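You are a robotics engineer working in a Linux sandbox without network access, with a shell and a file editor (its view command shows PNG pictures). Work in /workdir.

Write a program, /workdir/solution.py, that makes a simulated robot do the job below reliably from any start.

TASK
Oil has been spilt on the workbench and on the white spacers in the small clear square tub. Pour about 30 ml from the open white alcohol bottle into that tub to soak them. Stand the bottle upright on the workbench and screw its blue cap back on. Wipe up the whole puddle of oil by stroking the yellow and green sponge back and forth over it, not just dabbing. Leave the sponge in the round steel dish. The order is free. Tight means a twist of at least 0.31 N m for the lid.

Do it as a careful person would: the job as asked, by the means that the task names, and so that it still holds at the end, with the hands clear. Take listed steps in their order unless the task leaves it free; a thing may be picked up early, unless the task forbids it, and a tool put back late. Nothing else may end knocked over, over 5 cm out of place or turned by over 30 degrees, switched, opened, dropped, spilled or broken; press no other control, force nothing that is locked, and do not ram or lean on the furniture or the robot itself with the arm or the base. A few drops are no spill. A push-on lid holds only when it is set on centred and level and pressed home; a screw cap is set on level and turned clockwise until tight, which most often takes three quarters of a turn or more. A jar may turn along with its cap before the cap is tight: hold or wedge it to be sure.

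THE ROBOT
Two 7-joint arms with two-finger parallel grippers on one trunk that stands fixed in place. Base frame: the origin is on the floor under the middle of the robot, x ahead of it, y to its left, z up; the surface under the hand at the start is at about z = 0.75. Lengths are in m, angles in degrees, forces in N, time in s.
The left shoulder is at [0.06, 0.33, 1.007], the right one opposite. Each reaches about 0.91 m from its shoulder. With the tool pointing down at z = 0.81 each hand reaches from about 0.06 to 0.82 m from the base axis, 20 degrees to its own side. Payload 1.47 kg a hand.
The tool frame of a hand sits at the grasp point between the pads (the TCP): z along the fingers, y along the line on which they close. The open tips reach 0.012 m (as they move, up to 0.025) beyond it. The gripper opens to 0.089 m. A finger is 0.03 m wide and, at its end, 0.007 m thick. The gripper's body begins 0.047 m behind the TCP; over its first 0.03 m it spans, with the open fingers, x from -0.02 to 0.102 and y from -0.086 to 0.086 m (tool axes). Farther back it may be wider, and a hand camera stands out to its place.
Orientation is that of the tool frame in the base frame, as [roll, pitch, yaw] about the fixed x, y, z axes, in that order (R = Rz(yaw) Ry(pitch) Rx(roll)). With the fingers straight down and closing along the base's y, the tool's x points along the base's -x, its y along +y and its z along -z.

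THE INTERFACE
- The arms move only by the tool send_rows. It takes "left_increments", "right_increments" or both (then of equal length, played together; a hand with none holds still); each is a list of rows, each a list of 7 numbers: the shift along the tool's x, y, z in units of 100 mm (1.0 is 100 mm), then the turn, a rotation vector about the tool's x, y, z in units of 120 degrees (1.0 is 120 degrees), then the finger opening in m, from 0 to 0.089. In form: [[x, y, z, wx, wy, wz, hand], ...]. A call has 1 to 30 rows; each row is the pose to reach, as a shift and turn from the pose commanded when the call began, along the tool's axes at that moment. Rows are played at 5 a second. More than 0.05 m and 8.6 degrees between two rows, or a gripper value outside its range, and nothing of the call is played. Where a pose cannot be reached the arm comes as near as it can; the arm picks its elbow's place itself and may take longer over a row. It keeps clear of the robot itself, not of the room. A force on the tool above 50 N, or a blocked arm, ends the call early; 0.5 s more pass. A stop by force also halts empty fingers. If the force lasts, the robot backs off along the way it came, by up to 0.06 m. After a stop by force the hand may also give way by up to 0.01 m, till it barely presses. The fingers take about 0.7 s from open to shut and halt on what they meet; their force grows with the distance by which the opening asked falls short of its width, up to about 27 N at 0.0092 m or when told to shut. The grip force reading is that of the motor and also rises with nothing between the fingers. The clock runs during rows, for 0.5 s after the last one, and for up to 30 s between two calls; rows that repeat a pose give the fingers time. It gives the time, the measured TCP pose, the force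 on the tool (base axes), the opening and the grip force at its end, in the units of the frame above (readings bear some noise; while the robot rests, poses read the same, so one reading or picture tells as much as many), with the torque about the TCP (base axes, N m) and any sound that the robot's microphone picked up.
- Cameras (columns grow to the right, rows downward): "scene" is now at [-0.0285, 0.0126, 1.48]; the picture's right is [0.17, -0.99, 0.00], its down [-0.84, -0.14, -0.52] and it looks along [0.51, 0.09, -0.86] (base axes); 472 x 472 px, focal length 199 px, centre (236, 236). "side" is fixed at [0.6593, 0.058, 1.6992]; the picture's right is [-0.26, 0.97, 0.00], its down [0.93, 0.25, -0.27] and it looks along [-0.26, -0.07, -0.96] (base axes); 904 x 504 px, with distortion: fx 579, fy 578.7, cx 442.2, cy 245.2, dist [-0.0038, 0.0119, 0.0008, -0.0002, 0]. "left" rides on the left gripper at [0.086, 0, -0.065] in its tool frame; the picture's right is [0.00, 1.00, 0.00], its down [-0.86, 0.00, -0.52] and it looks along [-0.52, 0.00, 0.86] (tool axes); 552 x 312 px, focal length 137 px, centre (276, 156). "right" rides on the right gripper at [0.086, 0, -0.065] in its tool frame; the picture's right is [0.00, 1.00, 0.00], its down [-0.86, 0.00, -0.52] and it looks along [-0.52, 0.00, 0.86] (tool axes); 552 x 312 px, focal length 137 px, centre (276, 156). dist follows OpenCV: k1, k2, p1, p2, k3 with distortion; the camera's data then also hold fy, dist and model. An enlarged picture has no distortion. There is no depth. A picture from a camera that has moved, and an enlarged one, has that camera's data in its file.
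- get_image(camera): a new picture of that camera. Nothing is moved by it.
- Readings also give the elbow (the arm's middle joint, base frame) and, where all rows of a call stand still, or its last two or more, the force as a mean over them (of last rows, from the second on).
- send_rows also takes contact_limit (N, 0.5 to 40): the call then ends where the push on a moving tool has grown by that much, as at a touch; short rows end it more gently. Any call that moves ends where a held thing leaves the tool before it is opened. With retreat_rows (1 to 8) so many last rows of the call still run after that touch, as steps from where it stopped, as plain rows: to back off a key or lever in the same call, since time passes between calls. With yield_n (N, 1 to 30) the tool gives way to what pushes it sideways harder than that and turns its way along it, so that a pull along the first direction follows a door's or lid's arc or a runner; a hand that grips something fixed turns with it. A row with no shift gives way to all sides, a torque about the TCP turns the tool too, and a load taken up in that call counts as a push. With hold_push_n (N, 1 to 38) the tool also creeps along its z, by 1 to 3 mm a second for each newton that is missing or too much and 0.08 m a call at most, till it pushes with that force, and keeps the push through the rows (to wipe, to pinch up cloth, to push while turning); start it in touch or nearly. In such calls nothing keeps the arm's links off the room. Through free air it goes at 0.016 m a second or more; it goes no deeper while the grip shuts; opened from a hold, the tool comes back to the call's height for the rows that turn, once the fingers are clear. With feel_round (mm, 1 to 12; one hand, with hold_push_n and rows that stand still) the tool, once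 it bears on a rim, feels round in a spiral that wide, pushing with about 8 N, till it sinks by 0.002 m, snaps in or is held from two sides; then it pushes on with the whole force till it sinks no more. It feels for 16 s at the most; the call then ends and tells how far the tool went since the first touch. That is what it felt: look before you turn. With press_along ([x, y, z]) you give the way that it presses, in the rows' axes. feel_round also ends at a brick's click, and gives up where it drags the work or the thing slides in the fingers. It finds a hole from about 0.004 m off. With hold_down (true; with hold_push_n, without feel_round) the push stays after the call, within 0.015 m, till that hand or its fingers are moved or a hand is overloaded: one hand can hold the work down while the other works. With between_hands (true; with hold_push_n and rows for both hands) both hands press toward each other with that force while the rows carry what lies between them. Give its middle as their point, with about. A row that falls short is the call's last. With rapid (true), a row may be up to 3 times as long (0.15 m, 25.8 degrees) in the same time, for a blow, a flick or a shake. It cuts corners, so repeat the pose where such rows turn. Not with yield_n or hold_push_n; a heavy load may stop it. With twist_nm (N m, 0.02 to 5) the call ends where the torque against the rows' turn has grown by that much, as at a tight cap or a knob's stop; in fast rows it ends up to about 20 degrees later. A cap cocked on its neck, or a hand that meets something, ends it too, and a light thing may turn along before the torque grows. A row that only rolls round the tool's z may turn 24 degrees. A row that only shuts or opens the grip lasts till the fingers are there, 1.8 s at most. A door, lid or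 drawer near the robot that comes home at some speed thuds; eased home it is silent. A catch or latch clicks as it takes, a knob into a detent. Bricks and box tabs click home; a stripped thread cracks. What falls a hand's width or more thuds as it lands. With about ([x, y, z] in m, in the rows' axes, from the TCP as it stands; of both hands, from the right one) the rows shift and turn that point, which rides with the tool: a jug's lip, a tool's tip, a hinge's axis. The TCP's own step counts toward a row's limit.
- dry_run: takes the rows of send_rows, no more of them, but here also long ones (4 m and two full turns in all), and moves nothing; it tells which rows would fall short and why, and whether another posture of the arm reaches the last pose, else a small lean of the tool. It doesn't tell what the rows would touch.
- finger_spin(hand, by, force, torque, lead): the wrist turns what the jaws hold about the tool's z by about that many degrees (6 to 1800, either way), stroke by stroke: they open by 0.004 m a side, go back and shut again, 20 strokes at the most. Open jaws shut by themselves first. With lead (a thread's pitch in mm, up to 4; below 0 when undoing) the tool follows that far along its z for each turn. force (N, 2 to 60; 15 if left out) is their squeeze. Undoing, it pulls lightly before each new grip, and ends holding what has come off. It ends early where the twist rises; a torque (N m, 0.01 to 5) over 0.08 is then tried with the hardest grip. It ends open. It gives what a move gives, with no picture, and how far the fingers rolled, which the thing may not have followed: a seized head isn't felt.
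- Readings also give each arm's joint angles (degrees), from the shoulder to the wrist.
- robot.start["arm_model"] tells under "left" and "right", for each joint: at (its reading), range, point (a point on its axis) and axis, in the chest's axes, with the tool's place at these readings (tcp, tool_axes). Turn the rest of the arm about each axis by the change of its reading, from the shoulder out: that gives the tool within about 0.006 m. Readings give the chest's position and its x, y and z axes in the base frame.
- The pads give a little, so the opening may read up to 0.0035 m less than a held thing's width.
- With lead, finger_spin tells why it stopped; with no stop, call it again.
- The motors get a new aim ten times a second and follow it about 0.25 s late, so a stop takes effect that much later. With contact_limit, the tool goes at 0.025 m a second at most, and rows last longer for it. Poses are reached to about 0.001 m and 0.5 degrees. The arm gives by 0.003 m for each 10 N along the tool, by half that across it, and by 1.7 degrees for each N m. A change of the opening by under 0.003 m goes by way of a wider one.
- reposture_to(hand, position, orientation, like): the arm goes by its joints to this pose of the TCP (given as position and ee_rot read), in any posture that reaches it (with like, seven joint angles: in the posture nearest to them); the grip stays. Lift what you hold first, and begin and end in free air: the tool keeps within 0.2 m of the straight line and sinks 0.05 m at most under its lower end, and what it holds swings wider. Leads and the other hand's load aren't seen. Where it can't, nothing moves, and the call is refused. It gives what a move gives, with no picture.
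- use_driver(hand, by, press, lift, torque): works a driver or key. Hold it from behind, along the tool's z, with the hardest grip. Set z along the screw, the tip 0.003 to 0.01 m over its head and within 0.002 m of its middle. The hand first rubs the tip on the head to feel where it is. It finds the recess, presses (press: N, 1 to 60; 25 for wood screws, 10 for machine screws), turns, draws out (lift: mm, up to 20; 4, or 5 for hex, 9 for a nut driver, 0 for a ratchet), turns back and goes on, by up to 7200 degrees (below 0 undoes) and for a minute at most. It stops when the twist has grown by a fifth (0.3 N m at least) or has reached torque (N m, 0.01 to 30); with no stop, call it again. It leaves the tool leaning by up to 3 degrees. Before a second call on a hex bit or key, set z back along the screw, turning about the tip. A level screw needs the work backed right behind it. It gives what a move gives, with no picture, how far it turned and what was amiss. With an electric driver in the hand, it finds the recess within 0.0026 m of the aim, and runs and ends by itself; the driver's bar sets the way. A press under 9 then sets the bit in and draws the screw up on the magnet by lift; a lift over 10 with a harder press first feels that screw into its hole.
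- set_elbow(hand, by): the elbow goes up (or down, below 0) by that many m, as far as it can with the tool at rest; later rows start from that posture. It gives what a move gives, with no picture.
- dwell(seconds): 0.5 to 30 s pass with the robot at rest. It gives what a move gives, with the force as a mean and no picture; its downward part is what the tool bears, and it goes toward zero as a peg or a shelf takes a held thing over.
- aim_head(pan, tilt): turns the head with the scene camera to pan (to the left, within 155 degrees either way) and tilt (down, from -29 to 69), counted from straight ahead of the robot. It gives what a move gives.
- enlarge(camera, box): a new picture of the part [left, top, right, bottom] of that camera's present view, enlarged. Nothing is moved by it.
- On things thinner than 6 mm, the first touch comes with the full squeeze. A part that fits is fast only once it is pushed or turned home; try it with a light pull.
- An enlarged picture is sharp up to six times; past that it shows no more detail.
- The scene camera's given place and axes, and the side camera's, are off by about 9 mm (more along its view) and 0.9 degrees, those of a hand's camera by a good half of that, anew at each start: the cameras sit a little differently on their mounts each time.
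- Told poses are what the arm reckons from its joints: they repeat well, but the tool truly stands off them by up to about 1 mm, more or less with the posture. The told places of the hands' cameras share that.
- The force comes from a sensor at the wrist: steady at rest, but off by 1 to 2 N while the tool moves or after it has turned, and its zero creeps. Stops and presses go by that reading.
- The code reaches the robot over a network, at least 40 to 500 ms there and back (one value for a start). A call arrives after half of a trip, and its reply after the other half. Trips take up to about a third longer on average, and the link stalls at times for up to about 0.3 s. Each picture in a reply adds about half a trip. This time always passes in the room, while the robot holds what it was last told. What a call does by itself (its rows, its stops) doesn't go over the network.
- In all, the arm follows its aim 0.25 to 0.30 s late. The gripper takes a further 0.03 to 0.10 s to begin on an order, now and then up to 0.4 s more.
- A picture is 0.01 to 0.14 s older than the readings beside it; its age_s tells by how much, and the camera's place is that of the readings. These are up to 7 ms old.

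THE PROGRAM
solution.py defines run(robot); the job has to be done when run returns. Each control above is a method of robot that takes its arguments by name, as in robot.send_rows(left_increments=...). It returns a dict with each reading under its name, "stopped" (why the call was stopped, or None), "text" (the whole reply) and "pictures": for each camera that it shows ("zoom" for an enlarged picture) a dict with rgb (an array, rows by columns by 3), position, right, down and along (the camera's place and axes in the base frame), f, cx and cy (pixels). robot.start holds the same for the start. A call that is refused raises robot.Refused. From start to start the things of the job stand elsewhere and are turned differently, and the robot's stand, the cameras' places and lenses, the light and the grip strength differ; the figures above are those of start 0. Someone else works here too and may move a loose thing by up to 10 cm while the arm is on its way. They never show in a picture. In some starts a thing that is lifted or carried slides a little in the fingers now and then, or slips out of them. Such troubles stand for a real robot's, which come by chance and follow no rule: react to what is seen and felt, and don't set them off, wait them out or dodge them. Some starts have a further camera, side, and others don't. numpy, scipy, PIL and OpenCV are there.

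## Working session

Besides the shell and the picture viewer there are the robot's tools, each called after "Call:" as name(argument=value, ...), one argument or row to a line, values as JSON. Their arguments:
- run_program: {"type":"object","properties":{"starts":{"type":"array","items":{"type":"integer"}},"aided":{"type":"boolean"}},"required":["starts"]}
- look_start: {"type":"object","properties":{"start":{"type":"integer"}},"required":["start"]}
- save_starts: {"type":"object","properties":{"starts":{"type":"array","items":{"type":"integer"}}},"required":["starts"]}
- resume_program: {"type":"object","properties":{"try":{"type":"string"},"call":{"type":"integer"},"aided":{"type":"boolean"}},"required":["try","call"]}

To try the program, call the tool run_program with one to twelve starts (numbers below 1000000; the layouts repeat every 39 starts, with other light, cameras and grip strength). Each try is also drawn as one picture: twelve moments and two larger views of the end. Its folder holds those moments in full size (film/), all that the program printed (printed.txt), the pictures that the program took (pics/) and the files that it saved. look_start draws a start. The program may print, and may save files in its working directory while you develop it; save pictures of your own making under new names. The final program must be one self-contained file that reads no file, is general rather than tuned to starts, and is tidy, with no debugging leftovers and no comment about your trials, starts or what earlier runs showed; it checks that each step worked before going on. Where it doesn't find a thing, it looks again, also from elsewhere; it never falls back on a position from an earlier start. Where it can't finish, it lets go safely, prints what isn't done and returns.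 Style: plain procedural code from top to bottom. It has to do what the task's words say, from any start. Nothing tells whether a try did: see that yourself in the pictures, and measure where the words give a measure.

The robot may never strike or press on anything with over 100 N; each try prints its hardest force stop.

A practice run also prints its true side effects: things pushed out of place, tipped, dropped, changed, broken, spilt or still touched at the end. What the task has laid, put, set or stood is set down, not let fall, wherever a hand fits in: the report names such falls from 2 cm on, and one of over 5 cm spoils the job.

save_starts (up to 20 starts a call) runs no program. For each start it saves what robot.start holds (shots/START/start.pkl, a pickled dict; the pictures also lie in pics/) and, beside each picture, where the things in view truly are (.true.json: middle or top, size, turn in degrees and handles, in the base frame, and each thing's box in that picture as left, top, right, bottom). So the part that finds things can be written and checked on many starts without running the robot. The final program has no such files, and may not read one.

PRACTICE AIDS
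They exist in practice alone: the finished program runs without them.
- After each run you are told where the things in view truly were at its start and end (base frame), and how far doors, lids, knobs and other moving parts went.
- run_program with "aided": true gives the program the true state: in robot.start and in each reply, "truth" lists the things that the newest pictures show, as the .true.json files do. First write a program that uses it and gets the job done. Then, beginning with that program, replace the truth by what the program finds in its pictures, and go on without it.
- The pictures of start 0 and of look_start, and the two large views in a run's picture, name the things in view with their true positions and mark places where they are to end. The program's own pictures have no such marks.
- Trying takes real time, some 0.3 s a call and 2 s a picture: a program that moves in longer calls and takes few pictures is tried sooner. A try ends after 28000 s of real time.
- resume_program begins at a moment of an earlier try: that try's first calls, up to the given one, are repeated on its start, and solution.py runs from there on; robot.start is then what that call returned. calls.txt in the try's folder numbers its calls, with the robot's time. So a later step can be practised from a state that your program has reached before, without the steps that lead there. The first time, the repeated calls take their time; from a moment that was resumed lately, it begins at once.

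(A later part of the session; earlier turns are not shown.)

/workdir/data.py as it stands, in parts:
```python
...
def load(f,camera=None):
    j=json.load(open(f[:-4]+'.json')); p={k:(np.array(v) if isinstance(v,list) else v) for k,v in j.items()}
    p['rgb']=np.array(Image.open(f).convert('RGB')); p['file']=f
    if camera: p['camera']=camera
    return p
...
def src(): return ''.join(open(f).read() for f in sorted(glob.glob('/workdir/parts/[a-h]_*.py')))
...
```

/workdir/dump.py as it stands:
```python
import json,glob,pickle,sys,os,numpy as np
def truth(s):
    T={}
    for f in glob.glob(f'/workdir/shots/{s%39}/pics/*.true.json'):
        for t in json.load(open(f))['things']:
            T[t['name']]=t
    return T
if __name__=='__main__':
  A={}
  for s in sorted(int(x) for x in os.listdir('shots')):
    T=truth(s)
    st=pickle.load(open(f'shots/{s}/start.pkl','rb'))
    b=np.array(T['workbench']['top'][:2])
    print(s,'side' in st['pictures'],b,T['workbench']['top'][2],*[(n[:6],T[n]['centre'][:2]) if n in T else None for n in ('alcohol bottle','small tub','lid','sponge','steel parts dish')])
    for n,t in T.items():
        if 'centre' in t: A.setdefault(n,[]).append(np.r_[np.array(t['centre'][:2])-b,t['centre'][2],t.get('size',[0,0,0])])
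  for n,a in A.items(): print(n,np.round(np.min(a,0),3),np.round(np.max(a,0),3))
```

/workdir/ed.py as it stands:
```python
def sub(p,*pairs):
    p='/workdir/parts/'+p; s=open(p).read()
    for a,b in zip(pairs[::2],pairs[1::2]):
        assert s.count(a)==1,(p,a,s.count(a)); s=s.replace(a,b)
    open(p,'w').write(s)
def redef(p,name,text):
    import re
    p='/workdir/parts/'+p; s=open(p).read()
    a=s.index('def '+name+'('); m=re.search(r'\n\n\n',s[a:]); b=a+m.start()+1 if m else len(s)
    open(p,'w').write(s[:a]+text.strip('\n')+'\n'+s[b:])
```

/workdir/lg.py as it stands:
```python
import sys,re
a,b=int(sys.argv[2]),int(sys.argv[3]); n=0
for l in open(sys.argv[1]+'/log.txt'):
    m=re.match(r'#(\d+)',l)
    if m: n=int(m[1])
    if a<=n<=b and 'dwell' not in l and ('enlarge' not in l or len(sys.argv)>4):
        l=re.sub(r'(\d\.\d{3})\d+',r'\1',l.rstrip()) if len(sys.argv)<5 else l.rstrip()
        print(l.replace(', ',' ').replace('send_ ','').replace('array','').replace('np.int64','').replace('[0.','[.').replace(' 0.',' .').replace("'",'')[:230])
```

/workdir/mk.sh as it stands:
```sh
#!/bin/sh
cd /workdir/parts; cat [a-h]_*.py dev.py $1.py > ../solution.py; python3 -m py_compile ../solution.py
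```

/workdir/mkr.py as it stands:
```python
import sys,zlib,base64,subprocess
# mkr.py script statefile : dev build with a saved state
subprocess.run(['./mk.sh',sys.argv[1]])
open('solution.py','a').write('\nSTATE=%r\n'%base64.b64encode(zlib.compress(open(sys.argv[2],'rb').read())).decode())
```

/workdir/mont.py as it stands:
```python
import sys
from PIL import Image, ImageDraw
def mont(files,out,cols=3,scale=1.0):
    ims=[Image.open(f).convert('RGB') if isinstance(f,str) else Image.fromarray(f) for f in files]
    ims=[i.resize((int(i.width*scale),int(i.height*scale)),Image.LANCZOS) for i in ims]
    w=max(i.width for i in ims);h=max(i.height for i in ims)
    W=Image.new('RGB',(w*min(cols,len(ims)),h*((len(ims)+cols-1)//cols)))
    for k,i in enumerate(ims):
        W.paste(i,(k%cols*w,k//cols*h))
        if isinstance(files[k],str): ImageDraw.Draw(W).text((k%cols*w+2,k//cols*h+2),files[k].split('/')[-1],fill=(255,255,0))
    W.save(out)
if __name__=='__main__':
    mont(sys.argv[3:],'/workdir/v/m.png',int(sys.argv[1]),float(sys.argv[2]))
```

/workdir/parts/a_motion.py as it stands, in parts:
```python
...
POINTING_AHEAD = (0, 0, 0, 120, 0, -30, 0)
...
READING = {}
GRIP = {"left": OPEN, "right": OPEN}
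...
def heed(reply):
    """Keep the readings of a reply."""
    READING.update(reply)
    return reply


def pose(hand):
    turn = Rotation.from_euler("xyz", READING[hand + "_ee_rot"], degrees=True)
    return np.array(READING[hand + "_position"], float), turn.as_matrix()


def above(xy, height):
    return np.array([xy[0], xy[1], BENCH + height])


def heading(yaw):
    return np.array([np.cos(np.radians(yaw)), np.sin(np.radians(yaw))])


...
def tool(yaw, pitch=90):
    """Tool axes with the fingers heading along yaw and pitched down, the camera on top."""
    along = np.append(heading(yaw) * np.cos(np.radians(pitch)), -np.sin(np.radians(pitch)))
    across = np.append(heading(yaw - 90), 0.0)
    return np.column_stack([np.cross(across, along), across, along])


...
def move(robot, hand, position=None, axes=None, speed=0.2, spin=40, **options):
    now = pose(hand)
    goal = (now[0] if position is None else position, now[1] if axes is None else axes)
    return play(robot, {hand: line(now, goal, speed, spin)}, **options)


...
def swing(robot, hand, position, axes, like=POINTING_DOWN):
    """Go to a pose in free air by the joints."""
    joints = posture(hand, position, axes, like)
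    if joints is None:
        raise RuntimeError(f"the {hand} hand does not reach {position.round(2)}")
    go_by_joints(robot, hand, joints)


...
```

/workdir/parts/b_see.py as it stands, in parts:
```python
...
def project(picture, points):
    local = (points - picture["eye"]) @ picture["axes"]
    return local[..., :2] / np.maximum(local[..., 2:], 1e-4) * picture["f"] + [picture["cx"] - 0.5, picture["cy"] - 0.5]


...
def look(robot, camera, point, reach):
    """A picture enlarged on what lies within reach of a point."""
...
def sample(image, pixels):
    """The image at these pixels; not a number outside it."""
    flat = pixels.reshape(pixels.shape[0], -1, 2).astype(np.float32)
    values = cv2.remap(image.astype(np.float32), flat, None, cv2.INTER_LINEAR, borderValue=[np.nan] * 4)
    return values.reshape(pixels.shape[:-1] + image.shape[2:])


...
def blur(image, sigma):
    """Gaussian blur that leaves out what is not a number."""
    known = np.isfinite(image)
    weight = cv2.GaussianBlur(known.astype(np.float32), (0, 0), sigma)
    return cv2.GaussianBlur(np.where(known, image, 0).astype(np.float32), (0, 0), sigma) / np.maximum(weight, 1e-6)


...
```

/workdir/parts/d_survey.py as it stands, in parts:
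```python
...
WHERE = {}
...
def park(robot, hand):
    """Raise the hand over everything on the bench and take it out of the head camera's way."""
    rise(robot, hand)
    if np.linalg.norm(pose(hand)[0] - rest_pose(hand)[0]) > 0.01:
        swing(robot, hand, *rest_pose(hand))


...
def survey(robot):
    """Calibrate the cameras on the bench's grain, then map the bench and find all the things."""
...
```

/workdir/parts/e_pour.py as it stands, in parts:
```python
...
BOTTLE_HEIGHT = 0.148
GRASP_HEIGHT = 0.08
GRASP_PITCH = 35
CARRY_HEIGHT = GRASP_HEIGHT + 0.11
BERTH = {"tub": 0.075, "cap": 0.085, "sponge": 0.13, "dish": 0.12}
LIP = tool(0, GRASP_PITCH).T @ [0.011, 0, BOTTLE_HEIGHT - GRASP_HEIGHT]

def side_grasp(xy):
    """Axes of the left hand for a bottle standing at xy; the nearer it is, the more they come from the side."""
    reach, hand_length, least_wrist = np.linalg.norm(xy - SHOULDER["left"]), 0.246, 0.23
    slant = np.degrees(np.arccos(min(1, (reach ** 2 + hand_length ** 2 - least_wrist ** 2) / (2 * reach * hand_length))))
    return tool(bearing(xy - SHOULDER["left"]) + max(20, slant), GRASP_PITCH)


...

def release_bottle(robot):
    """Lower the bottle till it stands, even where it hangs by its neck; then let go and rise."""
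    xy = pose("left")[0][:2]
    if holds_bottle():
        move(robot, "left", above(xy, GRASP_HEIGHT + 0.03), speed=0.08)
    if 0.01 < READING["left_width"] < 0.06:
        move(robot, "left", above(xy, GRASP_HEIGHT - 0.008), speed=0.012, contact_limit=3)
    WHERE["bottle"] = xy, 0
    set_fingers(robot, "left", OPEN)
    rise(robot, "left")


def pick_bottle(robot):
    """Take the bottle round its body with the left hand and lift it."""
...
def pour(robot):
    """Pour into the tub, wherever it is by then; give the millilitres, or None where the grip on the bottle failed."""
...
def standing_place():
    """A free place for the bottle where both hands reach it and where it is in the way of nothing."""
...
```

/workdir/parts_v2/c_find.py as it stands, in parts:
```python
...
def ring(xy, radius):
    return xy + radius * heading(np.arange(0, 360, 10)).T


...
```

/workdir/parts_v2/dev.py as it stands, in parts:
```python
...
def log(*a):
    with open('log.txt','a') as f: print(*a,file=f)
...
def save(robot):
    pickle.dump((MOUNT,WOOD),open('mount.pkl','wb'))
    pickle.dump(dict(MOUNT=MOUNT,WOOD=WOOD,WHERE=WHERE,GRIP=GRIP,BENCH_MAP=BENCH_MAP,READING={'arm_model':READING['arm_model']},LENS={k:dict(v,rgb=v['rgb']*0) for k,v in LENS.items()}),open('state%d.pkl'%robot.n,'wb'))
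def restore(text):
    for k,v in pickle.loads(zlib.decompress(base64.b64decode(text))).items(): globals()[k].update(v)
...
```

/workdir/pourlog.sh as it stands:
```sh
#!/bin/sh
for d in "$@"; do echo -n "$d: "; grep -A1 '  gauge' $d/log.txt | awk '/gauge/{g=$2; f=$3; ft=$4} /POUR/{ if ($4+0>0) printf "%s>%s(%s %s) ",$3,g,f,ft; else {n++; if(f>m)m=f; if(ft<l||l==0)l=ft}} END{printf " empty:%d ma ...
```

View /workdir/v/m.png

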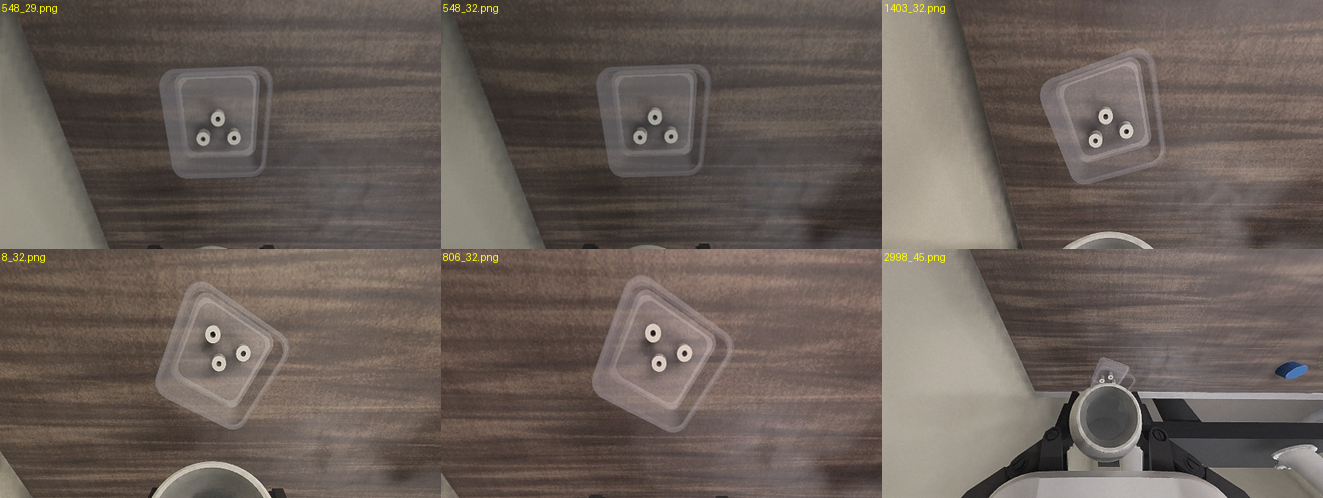

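```bash
cd /workdir && python3 - <<'E'
from ed import *
sub('e_pour.py','''def release_bottle(robot):''','''def mouth_offset(picture):
    """How far forward, sideways and up the bottle's mouth is from where a true grasp has it, in the bottle's axes."""
    position, axes = pose("left")
    offsets = np.mgrid[-0.025:0.015:0.001, -0.002:0.0025:0.001, -0.035:0.008:0.001].reshape(3, -1).T
    light = blur(np.log(picture["rgb"].mean(axis=2) + 4), 1)

    def round_mouth(radius):
        points = offsets[:, None] + np.insert(ring(0, radius), 2, BOTTLE_HEIGHT - GRASP_HEIGHT, axis=1)
        return sample(light, project(picture, position + points @ tool(0, GRASP_PITCH) @ axes.T))

    inside, rim, around = (round_mouth(radius) for radius in (0.0088, 0.0103, 0.0118))
    fit = np.nan_to_num(np.clip(rim - inside, -0.2, 0.2) + 0.5 * np.clip(rim - around, -0.2, 0.2)).mean(axis=1)
    log('  MOUTH %.3f' % fit.max(), (1000 * offsets[fit.argmax()]).round())
    return offsets[fit.argmax()]


def release_bottle(robot):''')
E
cat > parts/s10.py <<'E'
K=[0]
def see(robot):
    p,a=pose('left'); pic=look(robot,'left',p+a@(tool(0,35).T@[0,0,0.068]),0.03)
    o=mouth_offset(pic); pickle.dump((pic,dict(left_position=READING['left_position'],left_ee_rot=READING['left_ee_rot'])),open('mouth%02d.pkl'%K[0],'wb')); K[0]+=1
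t0=tip
def tip(robot,tilts):
    r=t0(robot,tilts); see(robot); return r
f0=set_fingers
def set_fingers(robot,hand,o):
    r=f0(robot,hand,o)
    if o==0: see(robot)
    return r
w0=watch_tub
def watch_tub(robot): see(robot); w0(robot)
def main(robot):
    heed(robot.start); survey(robot); save(robot)
    pick_bottle(robot); see(robot); pour(robot); see(robot)
    xy = standing_place(); swing(robot, "left", above(xy, CARRY_HEIGHT), side_grasp(xy), POINTING_AHEAD); see(robot); release_bottle(robot)
    park(robot,'left'); cv2.imwrite('tub.png',look(robot,'left',above(WHERE['tub'][0],0),0.08)['rgb'][...,::-1])
E
./mk.sh s10
```

```text
(no output)
```

Call:
run_program(
  starts=[548,806,39037,8,2998],
  aided=true,
)

```text
start 548: the program ran to its end; ended at 170 s after 86 calls; force stops 0; side effects: none; picture: runs/038_start548/film.png
truly, at the start (base frame, m): alcohol bottle middle [0.63, 0.404, 0.824], turned -118.0 degrees; small tub middle [0.591, 0.52, 0.771], turned -88.0 degrees; workbench top [0.82, -0.05, 0.75], turned -90.0 degrees; sponge middle [0.504, -0.255, 0.766]; steel parts dish middle [0.663, -0.077, 0.765], turned 2.0 degrees; lid middle [0.51, 0.14, 0.758], turned -90.0 degrees; bench scale tare button middle [0.724, 0.18, 0.769], slid to -0.0 (shut 0.0, open 0.002)
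truly, at the end (base frame, m): alcohol bottle middle [0.538, 0.262, 0.824], turned -125.0 degrees; small tub middle [0.591, 0.52, 0.771], turned -88.0 degrees; workbench top [0.82, -0.05, 0.75], turned -90.0 degrees; sponge middle [0.504, -0.255, 0.766]; steel parts dish middle [0.663, -0.077, 0.765], turned 2.0 degrees; lid middle [0.51, 0.14, 0.758], turned -90.0 degrees; bench scale tare button middle [0.724, 0.18, 0.769], slid to -0.0 (shut 0.0, open 0.002); checker button middle [0.732, 0.372, 0.768], slid to -0.0 (shut 0.0, open 0.002); rotary tool switch middle [0.766, -0.393, 0.79], slid to 0.0 (shut 0.0, open 0.01); green motor driver board middle [0.8, -0.205, 0.775], turned -90.0 degrees; sprung jaw of the board holder middle [0.8, -0.243, 0.769], slid to 0.0038 (shut 0.0, open 0.014); nylon spacer middle [0.579, 0.508, 0.76], turned -88.0 degrees; pack checker middle [0.766, 0.372, 0.769], turned -90.0 degrees; board holder middle [0.8, -0.205, 0.763], turned -90.0 degrees; bench scale middle [0.81, 0.235, 0.759], turned -90.0 degrees; rotary tool middle [0.765, -0.423, 0.767], turned -90.0 degrees
truly, parts that move: bench scale tare button slides from 0 (shut) to 2 (open) mm: -0 at the start, -0 to -0 on the way, -0 at the end; rotary tool switch slides from 0 (shut) to 10 (open) mm: 0 at the start, 0 to 0 on the way, 0 at the end; sprung jaw of the board holder slides from 0 (shut) to 14 (open) mm: 3.8 at the start, 3.8 to 3.8 on the way, 3.8 at the end; sanding drum turns from 0 (shut) to 360 (open) degrees: -0 at the start, -0 to -0 on the way, -0 at the end; checker button slides from 0 (shut) to 2 (open) mm: -0 at the start, -0 to -0 on the way, -0 at the end; charger switch slides from 0 (shut) to 10 (open) mm: 0 at the start, 0 to 0 on the way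, 0 at the end; top drawer unit drawer slides from 0 (shut) to 455 (open) mm: 0 at the start, 0 to 0 on the way, 0 at the end

start 806: the program ran to its end; ended at 170 s after 92 calls; force stops 0; side effects: none; picture: runs/038_start806/film.png
truly, at the start (base frame, m): alcohol bottle middle [0.536, 0.165, 0.824], turned -79.0 degrees; small tub middle [0.666, 0.325, 0.771], turned 61.0 degrees; workbench top [0.87, -0.15, 0.75], turned -90.0 degrees; sponge middle [0.611, -0.27, 0.766]; steel parts dish middle [0.738, -0.143, 0.765], turned -158.0 degrees; lid middle [0.56, 0.04, 0.758], turned -90.0 degrees; nylon spacer middle [0.671, 0.309, 0.76], turned 61.0 degrees; nylon spacer middle [0.664, 0.326, 0.76], turned 61.0 degrees; nylon spacer middle [0.682, 0.33, 0.76], turned 61.0 degrees
truly, at the end (base frame, m): alcohol bottle middle [0.572, 0.189, 0.824], turned -71.0 degrees; small tub middle [0.666, 0.325, 0.771], turned 61.0 degrees; workbench top [0.87, -0.15, 0.75], turned -90.0 degrees; sponge middle [0.611, -0.27, 0.766]; steel parts dish middle [0.738, -0.143, 0.765], turned -158.0 degrees; nylon spacer middle [0.671, 0.308, 0.76], turned 61.0 degrees; nylon spacer middle [0.664, 0.326, 0.76], turned 61.0 degrees; nylon spacer middle [0.683, 0.33, 0.76], turned 61.0 degrees; lid middle [0.56, 0.04, 0.758], turned -90.0 degrees; checker button middle [0.782, 0.272, 0.768], slid to -0.0 (shut 0.0, open 0.002); bench scale tare button middle [0.774, 0.08, 0.769], slid to -0.0 (shut 0.0, open 0.002); pack checker middle [0.816, 0.272, 0.769], turned -90.0 degrees
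truly, parts that move: sprung jaw of the board holder slides from 0 (shut) to 14 (open) mm: 3.8 at the start, 3.8 to 3.8 on the way, 3.8 at the end; rotary tool switch slides from 0 (shut) to 10 (open) mm: 0 at the start, 0 to 0 on the way, 0 at the end; checker button slides from 0 (shut) to 2 (open) mm: -0 at the start, -0 to -0 on the way, -0 at the end; bench scale tare button slides from 0 (shut) to 2 (open) mm: -0 at the start, -0 to -0 on the way, -0 at the end; charger switch slides from 0 (shut) to 10 (open) mm: 0 at the start, 0 to 0 on the way, 0 at the end; top drawer unit drawer slides from 0 (shut) to 455 (open) mm: 0 at the start, 0 to 0 on the way, 0 at the end

start 39037: the program ran to its end; ended at 155 s after 86 calls; force stops 0; side effects: none; picture: runs/038_start39037/film.png
truly, at the start (base frame, m): alcohol bottle middle [0.63, 0.1, 0.824], turned -90.0 degrees; small tub middle [0.63, 0.22, 0.771], turned -90.0 degrees; workbench top [0.87, -0.15, 0.75], turned -90.0 degrees; sponge middle [0.61, -0.2, 0.766]; steel parts dish middle [0.74, -0.17, 0.765], turned -90.0 degrees; nylon spacer middle [0.618, 0.232, 0.76], turned -90.0 degrees; nylon spacer middle [0.618, 0.208, 0.76], turned -90.0 degrees; nylon spacer middle [0.632, 0.22, 0.76], turned -90.0 degrees; lid middle [0.56, 0.04, 0.758], turned -90.0 degrees
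truly, at the end (base frame, m): alcohol bottle middle [0.561, 0.321, 0.824], turned -64.0 degrees; small tub middle [0.63, 0.22, 0.771], turned -90.0 degrees; workbench top [0.87, -0.15, 0.75], turned -90.0 degrees; sponge middle [0.61, -0.2, 0.766]; steel parts dish middle [0.74, -0.17, 0.765], turned -90.0 degrees; nylon spacer middle [0.618, 0.232, 0.76], turned -90.0 degrees; nylon spacer middle [0.618, 0.208, 0.76], turned -90.0 degrees; nylon spacer middle [0.631, 0.221, 0.76], turned -90.0 degrees; lid middle [0.56, 0.04, 0.758], turned -90.0 degrees; checker button middle [0.782, 0.272, 0.768], slid to -0.0 (shut 0.0, open 0.002); wire offcut middle [0.785, -0.31, 0.751], turned -69.0 degrees; bench scale tare button middle [0.774, 0.08, 0.769], slid to -0.0 (shut 0.0, open 0.002); pack checker middle [0.816, 0.272, 0.769], turned -90.0 degrees; wire offcut middle [0.814, -0.226, 0.751], turned -33.0 degrees
truly, parts that move: sprung jaw of the board holder slides from 0 (shut) to 14 (open) mm: 3.8 at the start, 3.8 to 3.8 on the way, 3.8 at the end; rotary tool switch slides from 0 (shut) to 10 (open) mm: 0 at the start, 0 to 0 on the way, 0 at the end; checker button slides from 0 (shut) to 2 (open) mm: -0 at the start, -0 to -0 on the way, -0 at the end; bench scale tare button slides from 0 (shut) to 2 (open) mm: -0 at the start, -0 to -0 on the way, -0 at the end; charger switch slides from 0 (shut) to 10 (open) mm: 0 at the start, 0 to 0 on the way, 0 at the end; top drawer unit drawer slides from 0 (shut) to 455 (open) mm: 0 at the start, 0 to 0 on the way, 0 at the end

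start 8: the program ran to its end; ended at 191 s after 83 calls; force stops 0; side effects: none; picture: runs/038_start8/film.png
truly, at the start (base frame, m): alcohol bottle middle [0.599, 0.165, 0.824], turned 93.0 degrees; small tub middle [0.626, 0.328, 0.771], turned 62.0 degrees; workbench top [0.82, -0.15, 0.75], turned -90.0 degrees; sponge middle [0.58, -0.303, 0.766]; steel parts dish middle [0.671, -0.162, 0.765], turned 37.0 degrees; lid middle [0.51, 0.04, 0.758], turned -90.0 degrees
truly, at the end (base frame, m): alcohol bottle middle [0.539, 0.213, 0.824], turned 96.0 degrees; small tub middle [0.626, 0.328, 0.771], turned 62.0 degrees; workbench top [0.82, -0.15, 0.75], turned -90.0 degrees; sponge middle [0.58, -0.303, 0.766]; steel parts dish middle [0.671, -0.162, 0.765], turned 37.0 degrees; nylon spacer middle [0.631, 0.312, 0.76], turned 62.0 degrees; nylon spacer middle [0.626, 0.329, 0.76], turned 62.0 degrees; nylon spacer middle [0.642, 0.333, 0.76], turned 62.0 degrees; checker button middle [0.732, 0.272, 0.768], slid to -0.0 (shut 0.0, open 0.002); lid middle [0.51, 0.04, 0.758], turned -90.0 degrees; bench scale tare button middle [0.724, 0.08, 0.769], slid to -0.0 (shut 0.0, open 0.002); pack checker middle [0.766, 0.272, 0.769], turned -90.0 degrees; green motor driver board middle [0.8, -0.305, 0.775], turned -90.0 degrees; charger switch middle [0.792, 0.363, 0.772], slid to 0.0 (shut 0.0, open 0.01); sprung jaw of the board holder middle [0.8, -0.343, 0.769], slid to 0.0038 (shut 0.0, open 0.014); board holder middle [0.8, -0.305, 0.763], turned -90.0 degrees
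truly, parts that move: sprung jaw of the board holder slides from 0 (shut) to 14 (open) mm: 3.8 at the start, 3.8 to 3.8 on the way, 3.8 at the end; rotary tool switch slides from 0 (shut) to 10 (open) mm: 0 at the start, 0 to 0 on the way, 0 at the end; checker button slides from 0 (shut) to 2 (open) mm: -0 at the start, -0 to -0 on the way, -0 at the end; bench scale tare button slides from 0 (shut) to 2 (open) mm: -0 at the start, -0 to -0 on the way, -0 at the end; charger switch slides from 0 (shut) to 10 (open) mm: 0 at the start, 0 to 0 on the way, 0 at the end; top drawer unit drawer slides from 0 (shut) to 455 (open) mm: 0 at the start, 0 to 0 on the way, 0 at the end

start 2998: the program ran to its end; ended at 157 s after 83 calls; force stops 0; side effects: none; picture: runs/038_start2998/film.png
truly, at the start (base frame, m): alcohol bottle middle [0.489, 0.332, 0.824], turned 144.0 degrees; small tub middle [0.444, 0.431, 0.771], turned -111.0 degrees; workbench top [0.77, -0.1, 0.75], turned -90.0 degrees; sponge middle [0.482, -0.293, 0.766]; steel parts dish middle [0.616, 0.022, 0.765], turned 178.0 degrees; nylon spacer middle [0.446, 0.43, 0.76], turned -111.0 degrees; nylon spacer middle [0.437, 0.446, 0.76], turned -111.0 degrees; nylon spacer middle [0.429, 0.424, 0.76], turned -111.0 degrees; lid middle [0.46, 0.09, 0.758], turned -90.0 degrees; checker button middle [0.682, 0.322, 0.768], slid to -0.0 (shut 0.0, open 0.002); charger switch middle [0.742, 0.413, 0.772], slid to 0.0 (shut 0.0, open 0.01); pack checker middle [0.716, 0.322, 0.769], turned -90.0 degrees; pack charger plug middle [0.81, 0.608, 0.87], turned 0.0 degrees; pack charger middle [0.761, 0.45, 0.769], turned -90.0 degrees; pack charger cord middle [0.797, 0.572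, 0.776]
truly, at the end (base frame, m): alcohol bottle middle [0.533, 0.212, 0.824], turned 122.0 degrees; small tub middle [0.444, 0.431, 0.771], turned -111.0 degrees; workbench top [0.77, -0.1, 0.75], turned -90.0 degrees; sponge middle [0.482, -0.293, 0.766]; steel parts dish middle [0.616, 0.022, 0.765], turned 178.0 degrees; checker button middle [0.682, 0.322, 0.768], slid to -0.0 (shut 0.0, open 0.002); bench scale tare button middle [0.674, 0.13, 0.769], slid to -0.0 (shut 0.0, open 0.002); lid middle [0.46, 0.09, 0.758], turned -90.0 degrees; green motor driver board middle [0.75, -0.255, 0.775], turned -90.0 degrees; pack checker middle [0.716, 0.322, 0.769], turned -90.0 degrees; nylon spacer middle [0.446, 0.43, 0.76], turned -111.0 degrees; nylon spacer middle [0.429, 0.424, 0.76], turned -111.0 degrees; sprung jaw of the board holder middle [0.75, -0.293, 0.769], slid to 0.0038 (shut 0.0, open 0.014); board holder middle [0.75, -0.255, 0.763], turned -90.0 degrees; nylon spacer middle [0.437, 0.446, 0.76], turned -111.0 degrees; bench scale middle [0.76, 0.185, 0.759], turned -90.0 degrees
truly, parts that move: checker button slides from 0 (shut) to 2 (open) mm: -0 at the start, -0 to -0 on the way, -0 at the end; charger switch slides from 0 (shut) to 10 (open) mm: 0 at the start, 0 to 0 on the way, 0 at the end; sprung jaw of the board holder slides from 0 (shut) to 14 (open) mm: 3.8 at the start, 3.8 to 3.8 on the way, 3.8 at the end; rotary tool switch slides from 0 (shut) to 10 (open) mm: 0 at the start, 0 to 0 on the way, 0 at the end; bench scale tare button slides from 0 (shut) to 2 (open) mm: -0 at the start, -0 to -0 on the way, -0 at the end; top drawer unit drawer slides from 0 (shut) to 455 (open) mm: 0 at the start, 0 to 0 on the way, 0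 at the end
```

```bash
cd /workdir && for d in runs/038_*; do echo $d $(grep MOUTH $d/log.txt | sed 's/ *MOUTH 0//; s/\. */,/2g; s/  */ /g' | tr -d '[]' | tr '\n' '|'); done; ./pourlog.sh runs/038_*; cat > t23.py <<'E'
from data import *
import sys,re
def log(*a): pass
exec(src())
ims=[]
for d in sys.argv[1:]:
    fs=sorted(glob.glob(d+'/mouth*.pkl')); row=[]
    for f in fs[:2]+fs[5:6]+fs[-3:-2]+fs[-1:]:
        p,r=pickle.load(open(f,'rb')); READING.update(r); o=mouth_offset(p); pos,ax=pose('left')
        im=p['rgb'].copy()
        for q in project(p,pos+(o+np.insert(ring(0,0.011),2,0.068,axis=1))@tool(0,35)@ax.T): cv2.circle(im,tuple(int(round(v)) for v in q),1,(255,0,0),-1)
        row.append(cv2.resize(im[:,120:432],(200,200),interpolation=cv2.INTER_AREA))
    row.append(cv2.resize(np.array(Image.open(d+'/tub.png'))[:,60:492],(277,200)))
    ims.append(np.hstack(row))
Image.fromarray(np.vstack(ims)).save('v/m.png')
E
python3 t23.py runs/038_*
```

```text
runs/038_start2998 .298 0,-1,5,|.287 0,0,4,|.296 0,0,6,|.295 0,0,5,|.293 -1,0,5,|.297 0,0,5,|.291 0,0,5,|.275 0,-1,5,|.294 0,0,5,|.293 -1,0,5,|.264 0,-1,5,|.293 -1,0,6,|.266 -1,-1,5,|.268 0,0,5,|.297 0,0,5,|.288 1,0,5,|
runs/038_start39037 .300 -1,0,3,|.297 -1,0,3,|.283 -3,0,3,|.295 -2,0,3,|.299 -3,0,3,|.298 -3,0,3,|.296 -3,0,3,|.299 -3,0,3,|.292 -3,0,3,|.300 -3,0,3,|.300 -3,0,3,|.296 -3,0,4,|.295 -3,0,4,|.299 -3,0,3,|.297 -3,0,3,|.294 -3,0,3,|.291 -2,0,4,|
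runs/038_start548 .265 0,0,5,|.272 0,-1,6,|.281 -1,0,6,|.268 -1,-1,7,|.282 -2,-1,7,|.280 -2,-1,7,|.280 -2,-1,7,|.278 -2,-1,6,|.277 -2,-1,6,|.271 -2,-1,6,|.260 -2,-1,6,|.275 -2,-1,6,|.274 -2,-1,6,|.285 -2,-1,5,|.281 -2,-1,6,|.274 -2,-1,6,|.224 -7,0,3,|
runs/038_start8 .299 0,0,5,|.297 1,-1,-11,|.294 0,-1,-12,|.295 0,-1,-12,|.282 -1,0,-12,|.293 0,-1,-13,|.291 0,-1,-12,|.267 0,0,-14,|.281 0,0,-13,|.273 -1,-1,-13,|.279 -1,0,-13,|.285 0,0,-13,|.263 -1,0,-13,|.278 0,-1,-13,|.263 -1,0,-12,|.287 -5,0,-17,|
runs/038_start806 .295 1,0,2,|.297 1,-1,3,|.297 0,-1,3,|.300 0,-1,3,|.291 -1,-1,2,|.277 0,-1,2,|.276 0,-1,2,|.215 -6,-1,1,|.217 -6,-1,1,|.218 -6,-1,1,|.218 -6,-1,2,|.218 -6,-1,1,|.219 -6,-1,1,|.217 -6,-1,1,|.206 -6,0,1,|.218 -6,-1,1,|.218 -6,-1,1,|.200 -6,0,1,|.192 -5,-1,2,|
runs/038_start2998: 86.8>21.2(0.052 0.149) 87.8>30.6(0.053 0.148)  empty:9 max 0.013 foot 0.124
runs/038_start39037: 88.0>22.6(0.057 0.142) 88.8>30.6(0.059 0.145)  empty:10 max 0.012 foot 0.127
runs/038_start548: 86.8>14.3(0.042 0.147) 88.0>25.4(0.049 0.147) 88.2>31.3(0.046 0.148)  empty:9 max 0.013 foot 0.124
runs/038_start8: 85.6>17.1(0.051 0.137) 86.8>26.1(0.059 0.137) 86.9>31.7(0.053 0.143)  empty:8 max 0.011 foot 0.123
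runs/038_start806: 90.4>19.5(0.057 0.125) 91.6>30.6(0.064 0.129)  empty:12 max 0.016 foot 0.117
```

View /workdir/v/m.png

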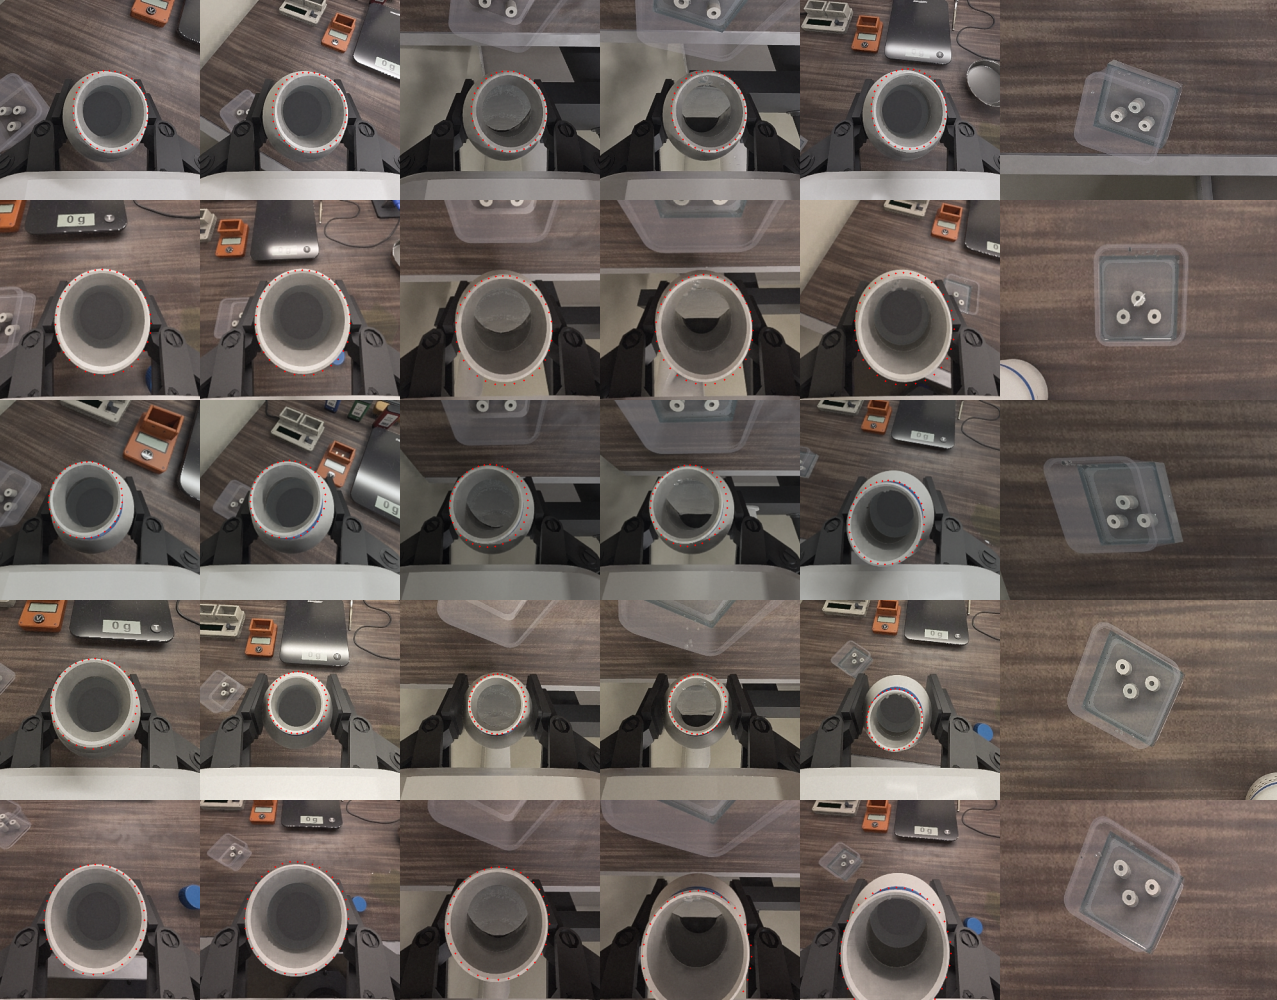

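```bash
cd /workdir && python3 - <<'E'
from ed import *
redef('e_pour.py','mouth_offset','''
def mouth_offset(picture):
    """How far forward, sideways and up the bottle's pale rim shows from its planned place in the hand."""
    position, axes = pose("left")
    offsets = np.mgrid[-0.02:0.015:0.0005, -0.003:0.0031:0.0005, -0.035:0.01:0.0015].reshape(3, -1).T
    light = blur(np.log(picture["rgb"].mean(axis=2) + 4), 1)

    def round_mouth(radius):
        points = offsets[:, None] + np.insert(ring(0, radius), 2, NECK_REACH, axis=1)
        return sample(light, project(picture, position + points @ tool(0, GRASP_PITCH) @ axes.T))

    deep, inside, rim = (round_mouth(radius) for radius in (0.008, 0.0092, 0.0102))
    fit = np.nan_to_num(np.clip(rim - np.maximum(inside, deep), -0.25, 0.25)).mean(axis=1)
    log('  MOUTH %.3f' % fit.max(), (1000 * offsets[fit.argmax()]).round(1))
    return offsets[fit.argmax()]
''')
sub('e_pour.py','LIP = tool(0, GRASP_PITCH).T @ [0.011, 0, BOTTLE_HEIGHT - GRASP_HEIGHT]','LIP = tool(0, GRASP_PITCH).T @ [0.011, 0, NECK_REACH]',
'GRASP_PITCH = 35\n','NECK_REACH = BOTTLE_HEIGHT - GRASP_HEIGHT\nGRASP_PITCH = 35\n')
E
cat > t24.py <<'E'
from data import *
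import sys,time
out=[]
def log(a,b): out.append(a[-3:-1]+':%g,%g,%g'%tuple(b+0))
exec(src())
for d in sys.argv[1:]:
    out.clear(); t=time.time()
    for f in sorted(glob.glob(d+'/mouth*.pkl')):
        p,r=pickle.load(open(f,'rb')); READING.update(r); mouth_offset(p)
    print(d[9:],'%.2fs'%((time.time()-t)/len(out)),*out)
E
python3 t24.py runs/038_*; python3 lg.py runs/038_start2998 20 70 | grep -E "REFUSED|POUR| L " | cut -c1-60 | tail -9; grep -c REFUSED runs/038_start2998/log.txt;  grep REFUSED runs/038_start2998/log.txt
```

```text
start2998 0.31s 24:-0.5,-1,4 25:0,-0.5,5.5 25:0.5,-0.5,7 25:0,-0.5,5.5 25:-1,0,5.5 25:-0.5,-0.5,5.5 25:-0.5,-0.5,5.5 25:-0.5,-0.5,5.5 25:-0.5,-0.5,5.5 24:-1,-0.5,5.5 25:-0.5,-0.5,5.5 24:-0.5,-0.5,5.5 24:-1,-0.5,5.5 24:-0.5,-0.5,5.5 25:-0.5,0,5.5 25:0.5,0,5.5
start39037 0.34s 24:-0.5,0,4 25:-0.5,0,4 25:-3,0.5,2.5 25:-2,-0.5,2.5 25:-3,0,4 25:-2.5,0,2.5 25:-3,0,2.5 25:-2.5,0,2.5 24:-2.5,0,2.5 25:-2.5,0,2.5 25:-2.5,0,2.5 24:-3,0,2.5 25:-3,0.5,2.5 24:-2.5,0,2.5 24:-3,0,2.5 25:-3,0,2.5 25:-2,0,2.5
start548 0.29s 24:0,-0.5,5.5 24:0,-0.5,5.5 25:-1,0,5.5 25:-0.5,-0.5,5.5 24:-2,0,5.5 25:-2,0,5.5 25:-2,-0.5,5.5 25:-2,-0.5,5.5 25:-2,-0.5,5.5 24:-2,0,5.5 24:-2,-0.5,5.5 24:-2,-0.5,5.5 25:-2,-0.5,5.5 24:-2,-1,5.5 24:-2,-0.5,5.5 25:-1.5,-0.5,5.5 24:-7.5,0,4
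start8 0.27s 24:0,0.5,4 24:0.5,-0.5,-12.5 25:-0.5,-0.5,-12.5 25:-0.5,-0.5,-12.5 25:-0.5,-0.5,-12.5 25:-0.5,-0.5,-12.5 25:-0.5,-0.5,-11 25:-0.5,-0.5,-12.5 25:-0.5,0,-12.5 25:-0.5,-0.5,-12.5 24:-0.5,-0.5,-12.5 25:0,-0.5,-12.5 24:-0.5,-0.5,-12.5 24:-0.5,-0.5,-12.5 25:-1,-0.5,-12.5 24:-5.5,0,-17
start806 0.28s 25:1,-0.5,2.5 25:0.5,-1,2.5 25:-0.5,-1,2.5 25:0,-1,2.5 25:-0.5,-1,2.5 25:-0.5,-0.5,2.5 25:-0.5,-0.5,2.5 20:-4,-1,-12.5 20:-3.5,-1,-12.5 20:-4,-1,-12.5 20:-6,-1,1 20:-6,-0.5,1 20:-6,-0.5,1 20:-6,-0.5,1 19:-5.5,-0.5,1 20:-6,-0.5,1 20:-6,-0.5,1 22:-3.5,-0.5,-11 24:-4,-1,-12.5
#56  t 115.1 L [.378 .431 .821] [-180 23 0] F [.0 -0.6 -2.3]
POUR tilt 84.4 0
#59  t 119.9 L [.378 .430 .822] [-180 25 0] F [-0.1 -0.9 -1.
POUR tilt 85.6 0
#62  t 124.8 L [.379 .431 .823] [180 26 0] F [.3 -0.7 -2.0] 
POUR tilt 86.8 21.234
#65  t 129.8 L [.378 .430 .823] [-180 27 0] F [.0 -0.5 -1.9]
POUR tilt 87.8 30.632
#68  t 133.6 L [.377 .430 .940] [-180 3 0] F [.1 -0.6 -1.5] 
4
#24 reposture_to REFUSED it found no way there; nothing moved
#25 reposture_to REFUSED it found no way there; nothing moved
#72 reposture_to REFUSED it found no way there; nothing moved
#74 reposture_to REFUSED it found no way there; nothing moved
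```

```bash
cd /workdir && python3 - <<'E'
from ed import *
sub('e_pour.py','''    fit = np.nan_to_num(np.clip(rim - np.maximum(inside, deep), -0.25, 0.25)).mean(axis=1)
''','''    fit = np.nan_to_num(np.clip(rim - np.maximum(inside, deep), -0.25, 0.25) + 0.25 * (rim - light.mean())).mean(axis=1)
''','''    log('  MOUTH %.3f' % fit.max(), ''','''    log('  MOUTH %.2f/%.2f' % (fit.max(), fit[np.linalg.norm(offsets - offsets[fit.argmax()], axis=1) > 0.007].max()), ''')
E
sed -i "s/a\[-3:-1\]/a[8:].replace('0.','')/" t24.py; python3 t24.py runs/038_*
cat > parts/s11.py <<'E'
def main(robot):
    restore(STATE); heed(robot.start); GRIP['left']=0
    p,a=pose('left'); WHERE['tub']=(p+a@LIP)[:2]-[0.002,0],WHERE['tub'][1]
    move(robot,'right',above(WHERE['tub'][0]-0.24*heading(80),0.05),tool(75,45))
    k=0; rest=84.4-6
    for tilt in (85.6,86.8,88):
        tip(robot,np.r_[np.arange(rest+1,tilt-6,2),tilt-np.r_[4.5,3,1.8,0.7,0]])
        for j in range(2): cv2.imwrite('jet%02d.png'%k,look(robot,'right',above(WHERE['tub'][0],0.04),0.05)['rgb'][:,116:436,::-1]); k+=1
        tip(robot,tilt-np.r_[1.5]); cv2.imwrite('jet%02d.png'%k,look(robot,'right',above(WHERE['tub'][0],0.04),0.05)['rgb'][:,116:436,::-1]); k+=1
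        tip(robot,tilt-np.r_[3.5,5,6]); rest=tilt-6;  cv2.imwrite('jet%02d.png'%k,look(robot,'right',above(WHERE['tub'][0],0.04),0.05)['rgb'][:,116:436,::-1]); k+=1
E
python3 mkr.py s11 runs/038_start2998/state15.pkl
```

```text
start2998 0.22s 42/28:-0.5,-1,5.5 41/27:0,-0.5,5.5 39/17:0.5,-0.5,7 39/15:0,-0.5,5.5 39/15:-0.5,-0.5,5.5 40/15:-0.5,-0.5,5.5 40/16:-0.5,-0.5,5.5 39/14:-0.5,-0.5,5.5 40/16:-0.5,-0.5,5.5 40/15:-1,-0.5,5.5 39/16:-0.5,-0.5,5.5 39/16:-0.5,-0.5,5.5 38/16:-1,-0.5,5.5 39/16:-0.5,-0.5,5.5 39/16:0,0,5.5 43/28:0.5,0,5.5
start39037 0.22s 45/28:-0.5,0,4 46/29:-0.5,0,4 41/23:-3,0.5,4 43/20:-2,-0.5,4 44/21:-3,0,4 42/20:-2.5,0,2.5 41/20:-3,-0.5,2.5 41/21:-3,0,4 44/22:-2.5,0,4 42/22:-2.5,0,2.5 41/21:-2.5,0,2.5 43/22:-3,0,4 41/23:-3,0,4 41/22:-2.5,0,2.5 43/24:-3,0,4 42/24:-3,0,4 40/26:-2,0,4
start548 0.23s 43/31:0,-0.5,5.5 41/27:0,-0.5,5.5 39/22:-0.5,0,5.5 41/21:-0.5,-0.5,5.5 41/23:-2,-0.5,7 41/22:-2,0,5.5 42/23:-2,-0.5,5.5 41/22:-2,-0.5,5.5 42/23:-2,-0.5,5.5 41/23:-2.5,-0.5,7 42/22:-2.5,-0.5,5.5 42/23:-2,-0.5,5.5 42/23:-2,-0.5,5.5 42/22:-2,-1,5.5 42/24:-2,-0.5,5.5 39/21:-1.5,-0.5,5.5 40/30:-7.5,0,4
start8 0.23s 41/27:0,0,5.5 43/30:0.5,-0.5,-12.5 42/27:-0.5,-0.5,-12.5 42/25:0,-0.5,-12.5 42/24:-0.5,-0.5,-12.5 43/25:-0.5,-0.5,-12.5 43/25:-0.5,-0.5,-11 43/23:-0.5,-0.5,-12.5 42/22:-0.5,-0.5,-12.5 42/22:-0.5,-0.5,-12.5 42/22:-0.5,-0.5,-12.5 42/24:0,-0.5,-12.5 42/24:-0.5,-0.5,-12.5 43/24:-0.5,-0.5,-12.5 40/25:-0.5,-0.5,-12.5 39/31:-5,-0.5,-15.5
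start806 0.26s 44/26:1,-0.5,2.5 44/27:0.5,-1,2.5 43/18:0,-1,2.5 45/22:0,-1,2.5 44/21:-0.5,-1,2.5 44/22:-0.5,-0.5,2.5 45/22:-0.5,-0.5,2.5 36/27:-6,-0.5,1 36/27:-5.5,-0.5,1 36/26:-5.5,-0.5,1 36/26:-6,-1,1 36/25:-6,-0.5,1 36/26:-6,-0.5,1 36/25:-6,-0.5,1 35/25:-5.5,0,1 36/26:-6,-0.5,1 36/26:-6,-0.5,1 34/25:-5.5,-0.5,2.5 35/28:-5,-1,1
```

Call:
resume_program(
  try="038_start2998",
  call=54,
)

```text
start 2998: the program ran to its end; ended at 131 s after 22 calls; force stops 0; side effects: alcohol tipped; alcohol is still touched; picture: runs/039_start2998/film.png
truly, at the start (base frame, m): alcohol bottle middle [0.489, 0.332, 0.824], turned 144.0 degrees; small tub middle [0.444, 0.431, 0.771], turned -111.0 degrees; workbench top [0.77, -0.1, 0.75], turned -90.0 degrees; sponge middle [0.482, -0.293, 0.766]; steel parts dish middle [0.616, 0.022, 0.765], turned 178.0 degrees; nylon spacer middle [0.446, 0.43, 0.76], turned -111.0 degrees; nylon spacer middle [0.437, 0.446, 0.76], turned -111.0 degrees; nylon spacer middle [0.429, 0.424, 0.76], turned -111.0 degrees; lid middle [0.46, 0.09, 0.758], turned -90.0 degrees; checker button middle [0.682, 0.322, 0.768], slid to -0.0 (shut 0.0, open 0.002); charger switch middle [0.742, 0.413, 0.772], slid to 0.0 (shut 0.0, open 0.01); pack checker middle [0.716, 0.322, 0.769], turned -90.0 degrees; pack charger plug middle [0.81, 0.608, 0.87], turned 0.0 degrees; pack charger middle [0.761, 0.45, 0.769], turned -90.0 degrees; pack charger cord middle [0.797, 0.572, 0.776]
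truly, at the end (base frame, m): alcohol bottle middle [0.373, 0.431, 0.822], turned 94.0 degrees; small tub middle [0.444, 0.431, 0.771], turned -111.0 degrees; workbench top [0.77, -0.1, 0.75], turned -90.0 degrees; sponge middle [0.482, -0.293, 0.766]; steel parts dish middle [0.616, 0.022, 0.765], turned 178.0 degrees; nylon spacer middle [0.429, 0.424, 0.76], turned -111.0 degrees; nylon spacer middle [0.437, 0.446, 0.76], turned -111.0 degrees; nylon spacer middle [0.446, 0.43, 0.76], turned -111.0 degrees; lid middle [0.46, 0.09, 0.758], turned -90.0 degrees; bench scale tare button middle [0.674, 0.13, 0.769], slid to -0.0 (shut 0.0, open 0.002); checker button middle [0.682, 0.322, 0.768], slid to -0.0 (shut 0.0, open 0.002); pack checker middle [0.716, 0.322, 0.769], turned -90.0 degrees; bench scale middle [0.76, 0.185, 0.759], turned -90.0 degrees; charger switch middle [0.742, 0.413, 0.772], slid to 0.0 (shut 0.0, open 0.01); top drawer unit drawer middle [0.603, 0.32, 0.503], slid to 0.0 (shut 0.0, open 0.455); pack charger middle [0.761, 0.45, 0.769], turned -90.0 degrees
truly, parts that move: checker button slides from 0 (shut) to 2 (open) mm: -0 at the start, -0 to -0 on the way, -0 at the end; charger switch slides from 0 (shut) to 10 (open) mm: 0 at the start, 0 to 0 on the way, 0 at the end; sprung jaw of the board holder slides from 0 (shut) to 14 (open) mm: 3.8 at the start, 3.8 to 3.8 on the way, 3.8 at the end; rotary tool switch slides from 0 (shut) to 10 (open) mm: 0 at the start, 0 to 0 on the way, 0 at the end; bench scale tare button slides from 0 (shut) to 2 (open) mm: -0 at the start, -0 to -0 on the way, -0 at the end; top drawer unit drawer slides from 0 (shut) to 455 (open) mm: 0 at the start, 0 to 0 on the way, 0 at the end
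```

```bash
cd /workdir && python3 mont.py 4 1 runs/039*/jet*.png
```

```text
(no output)
```

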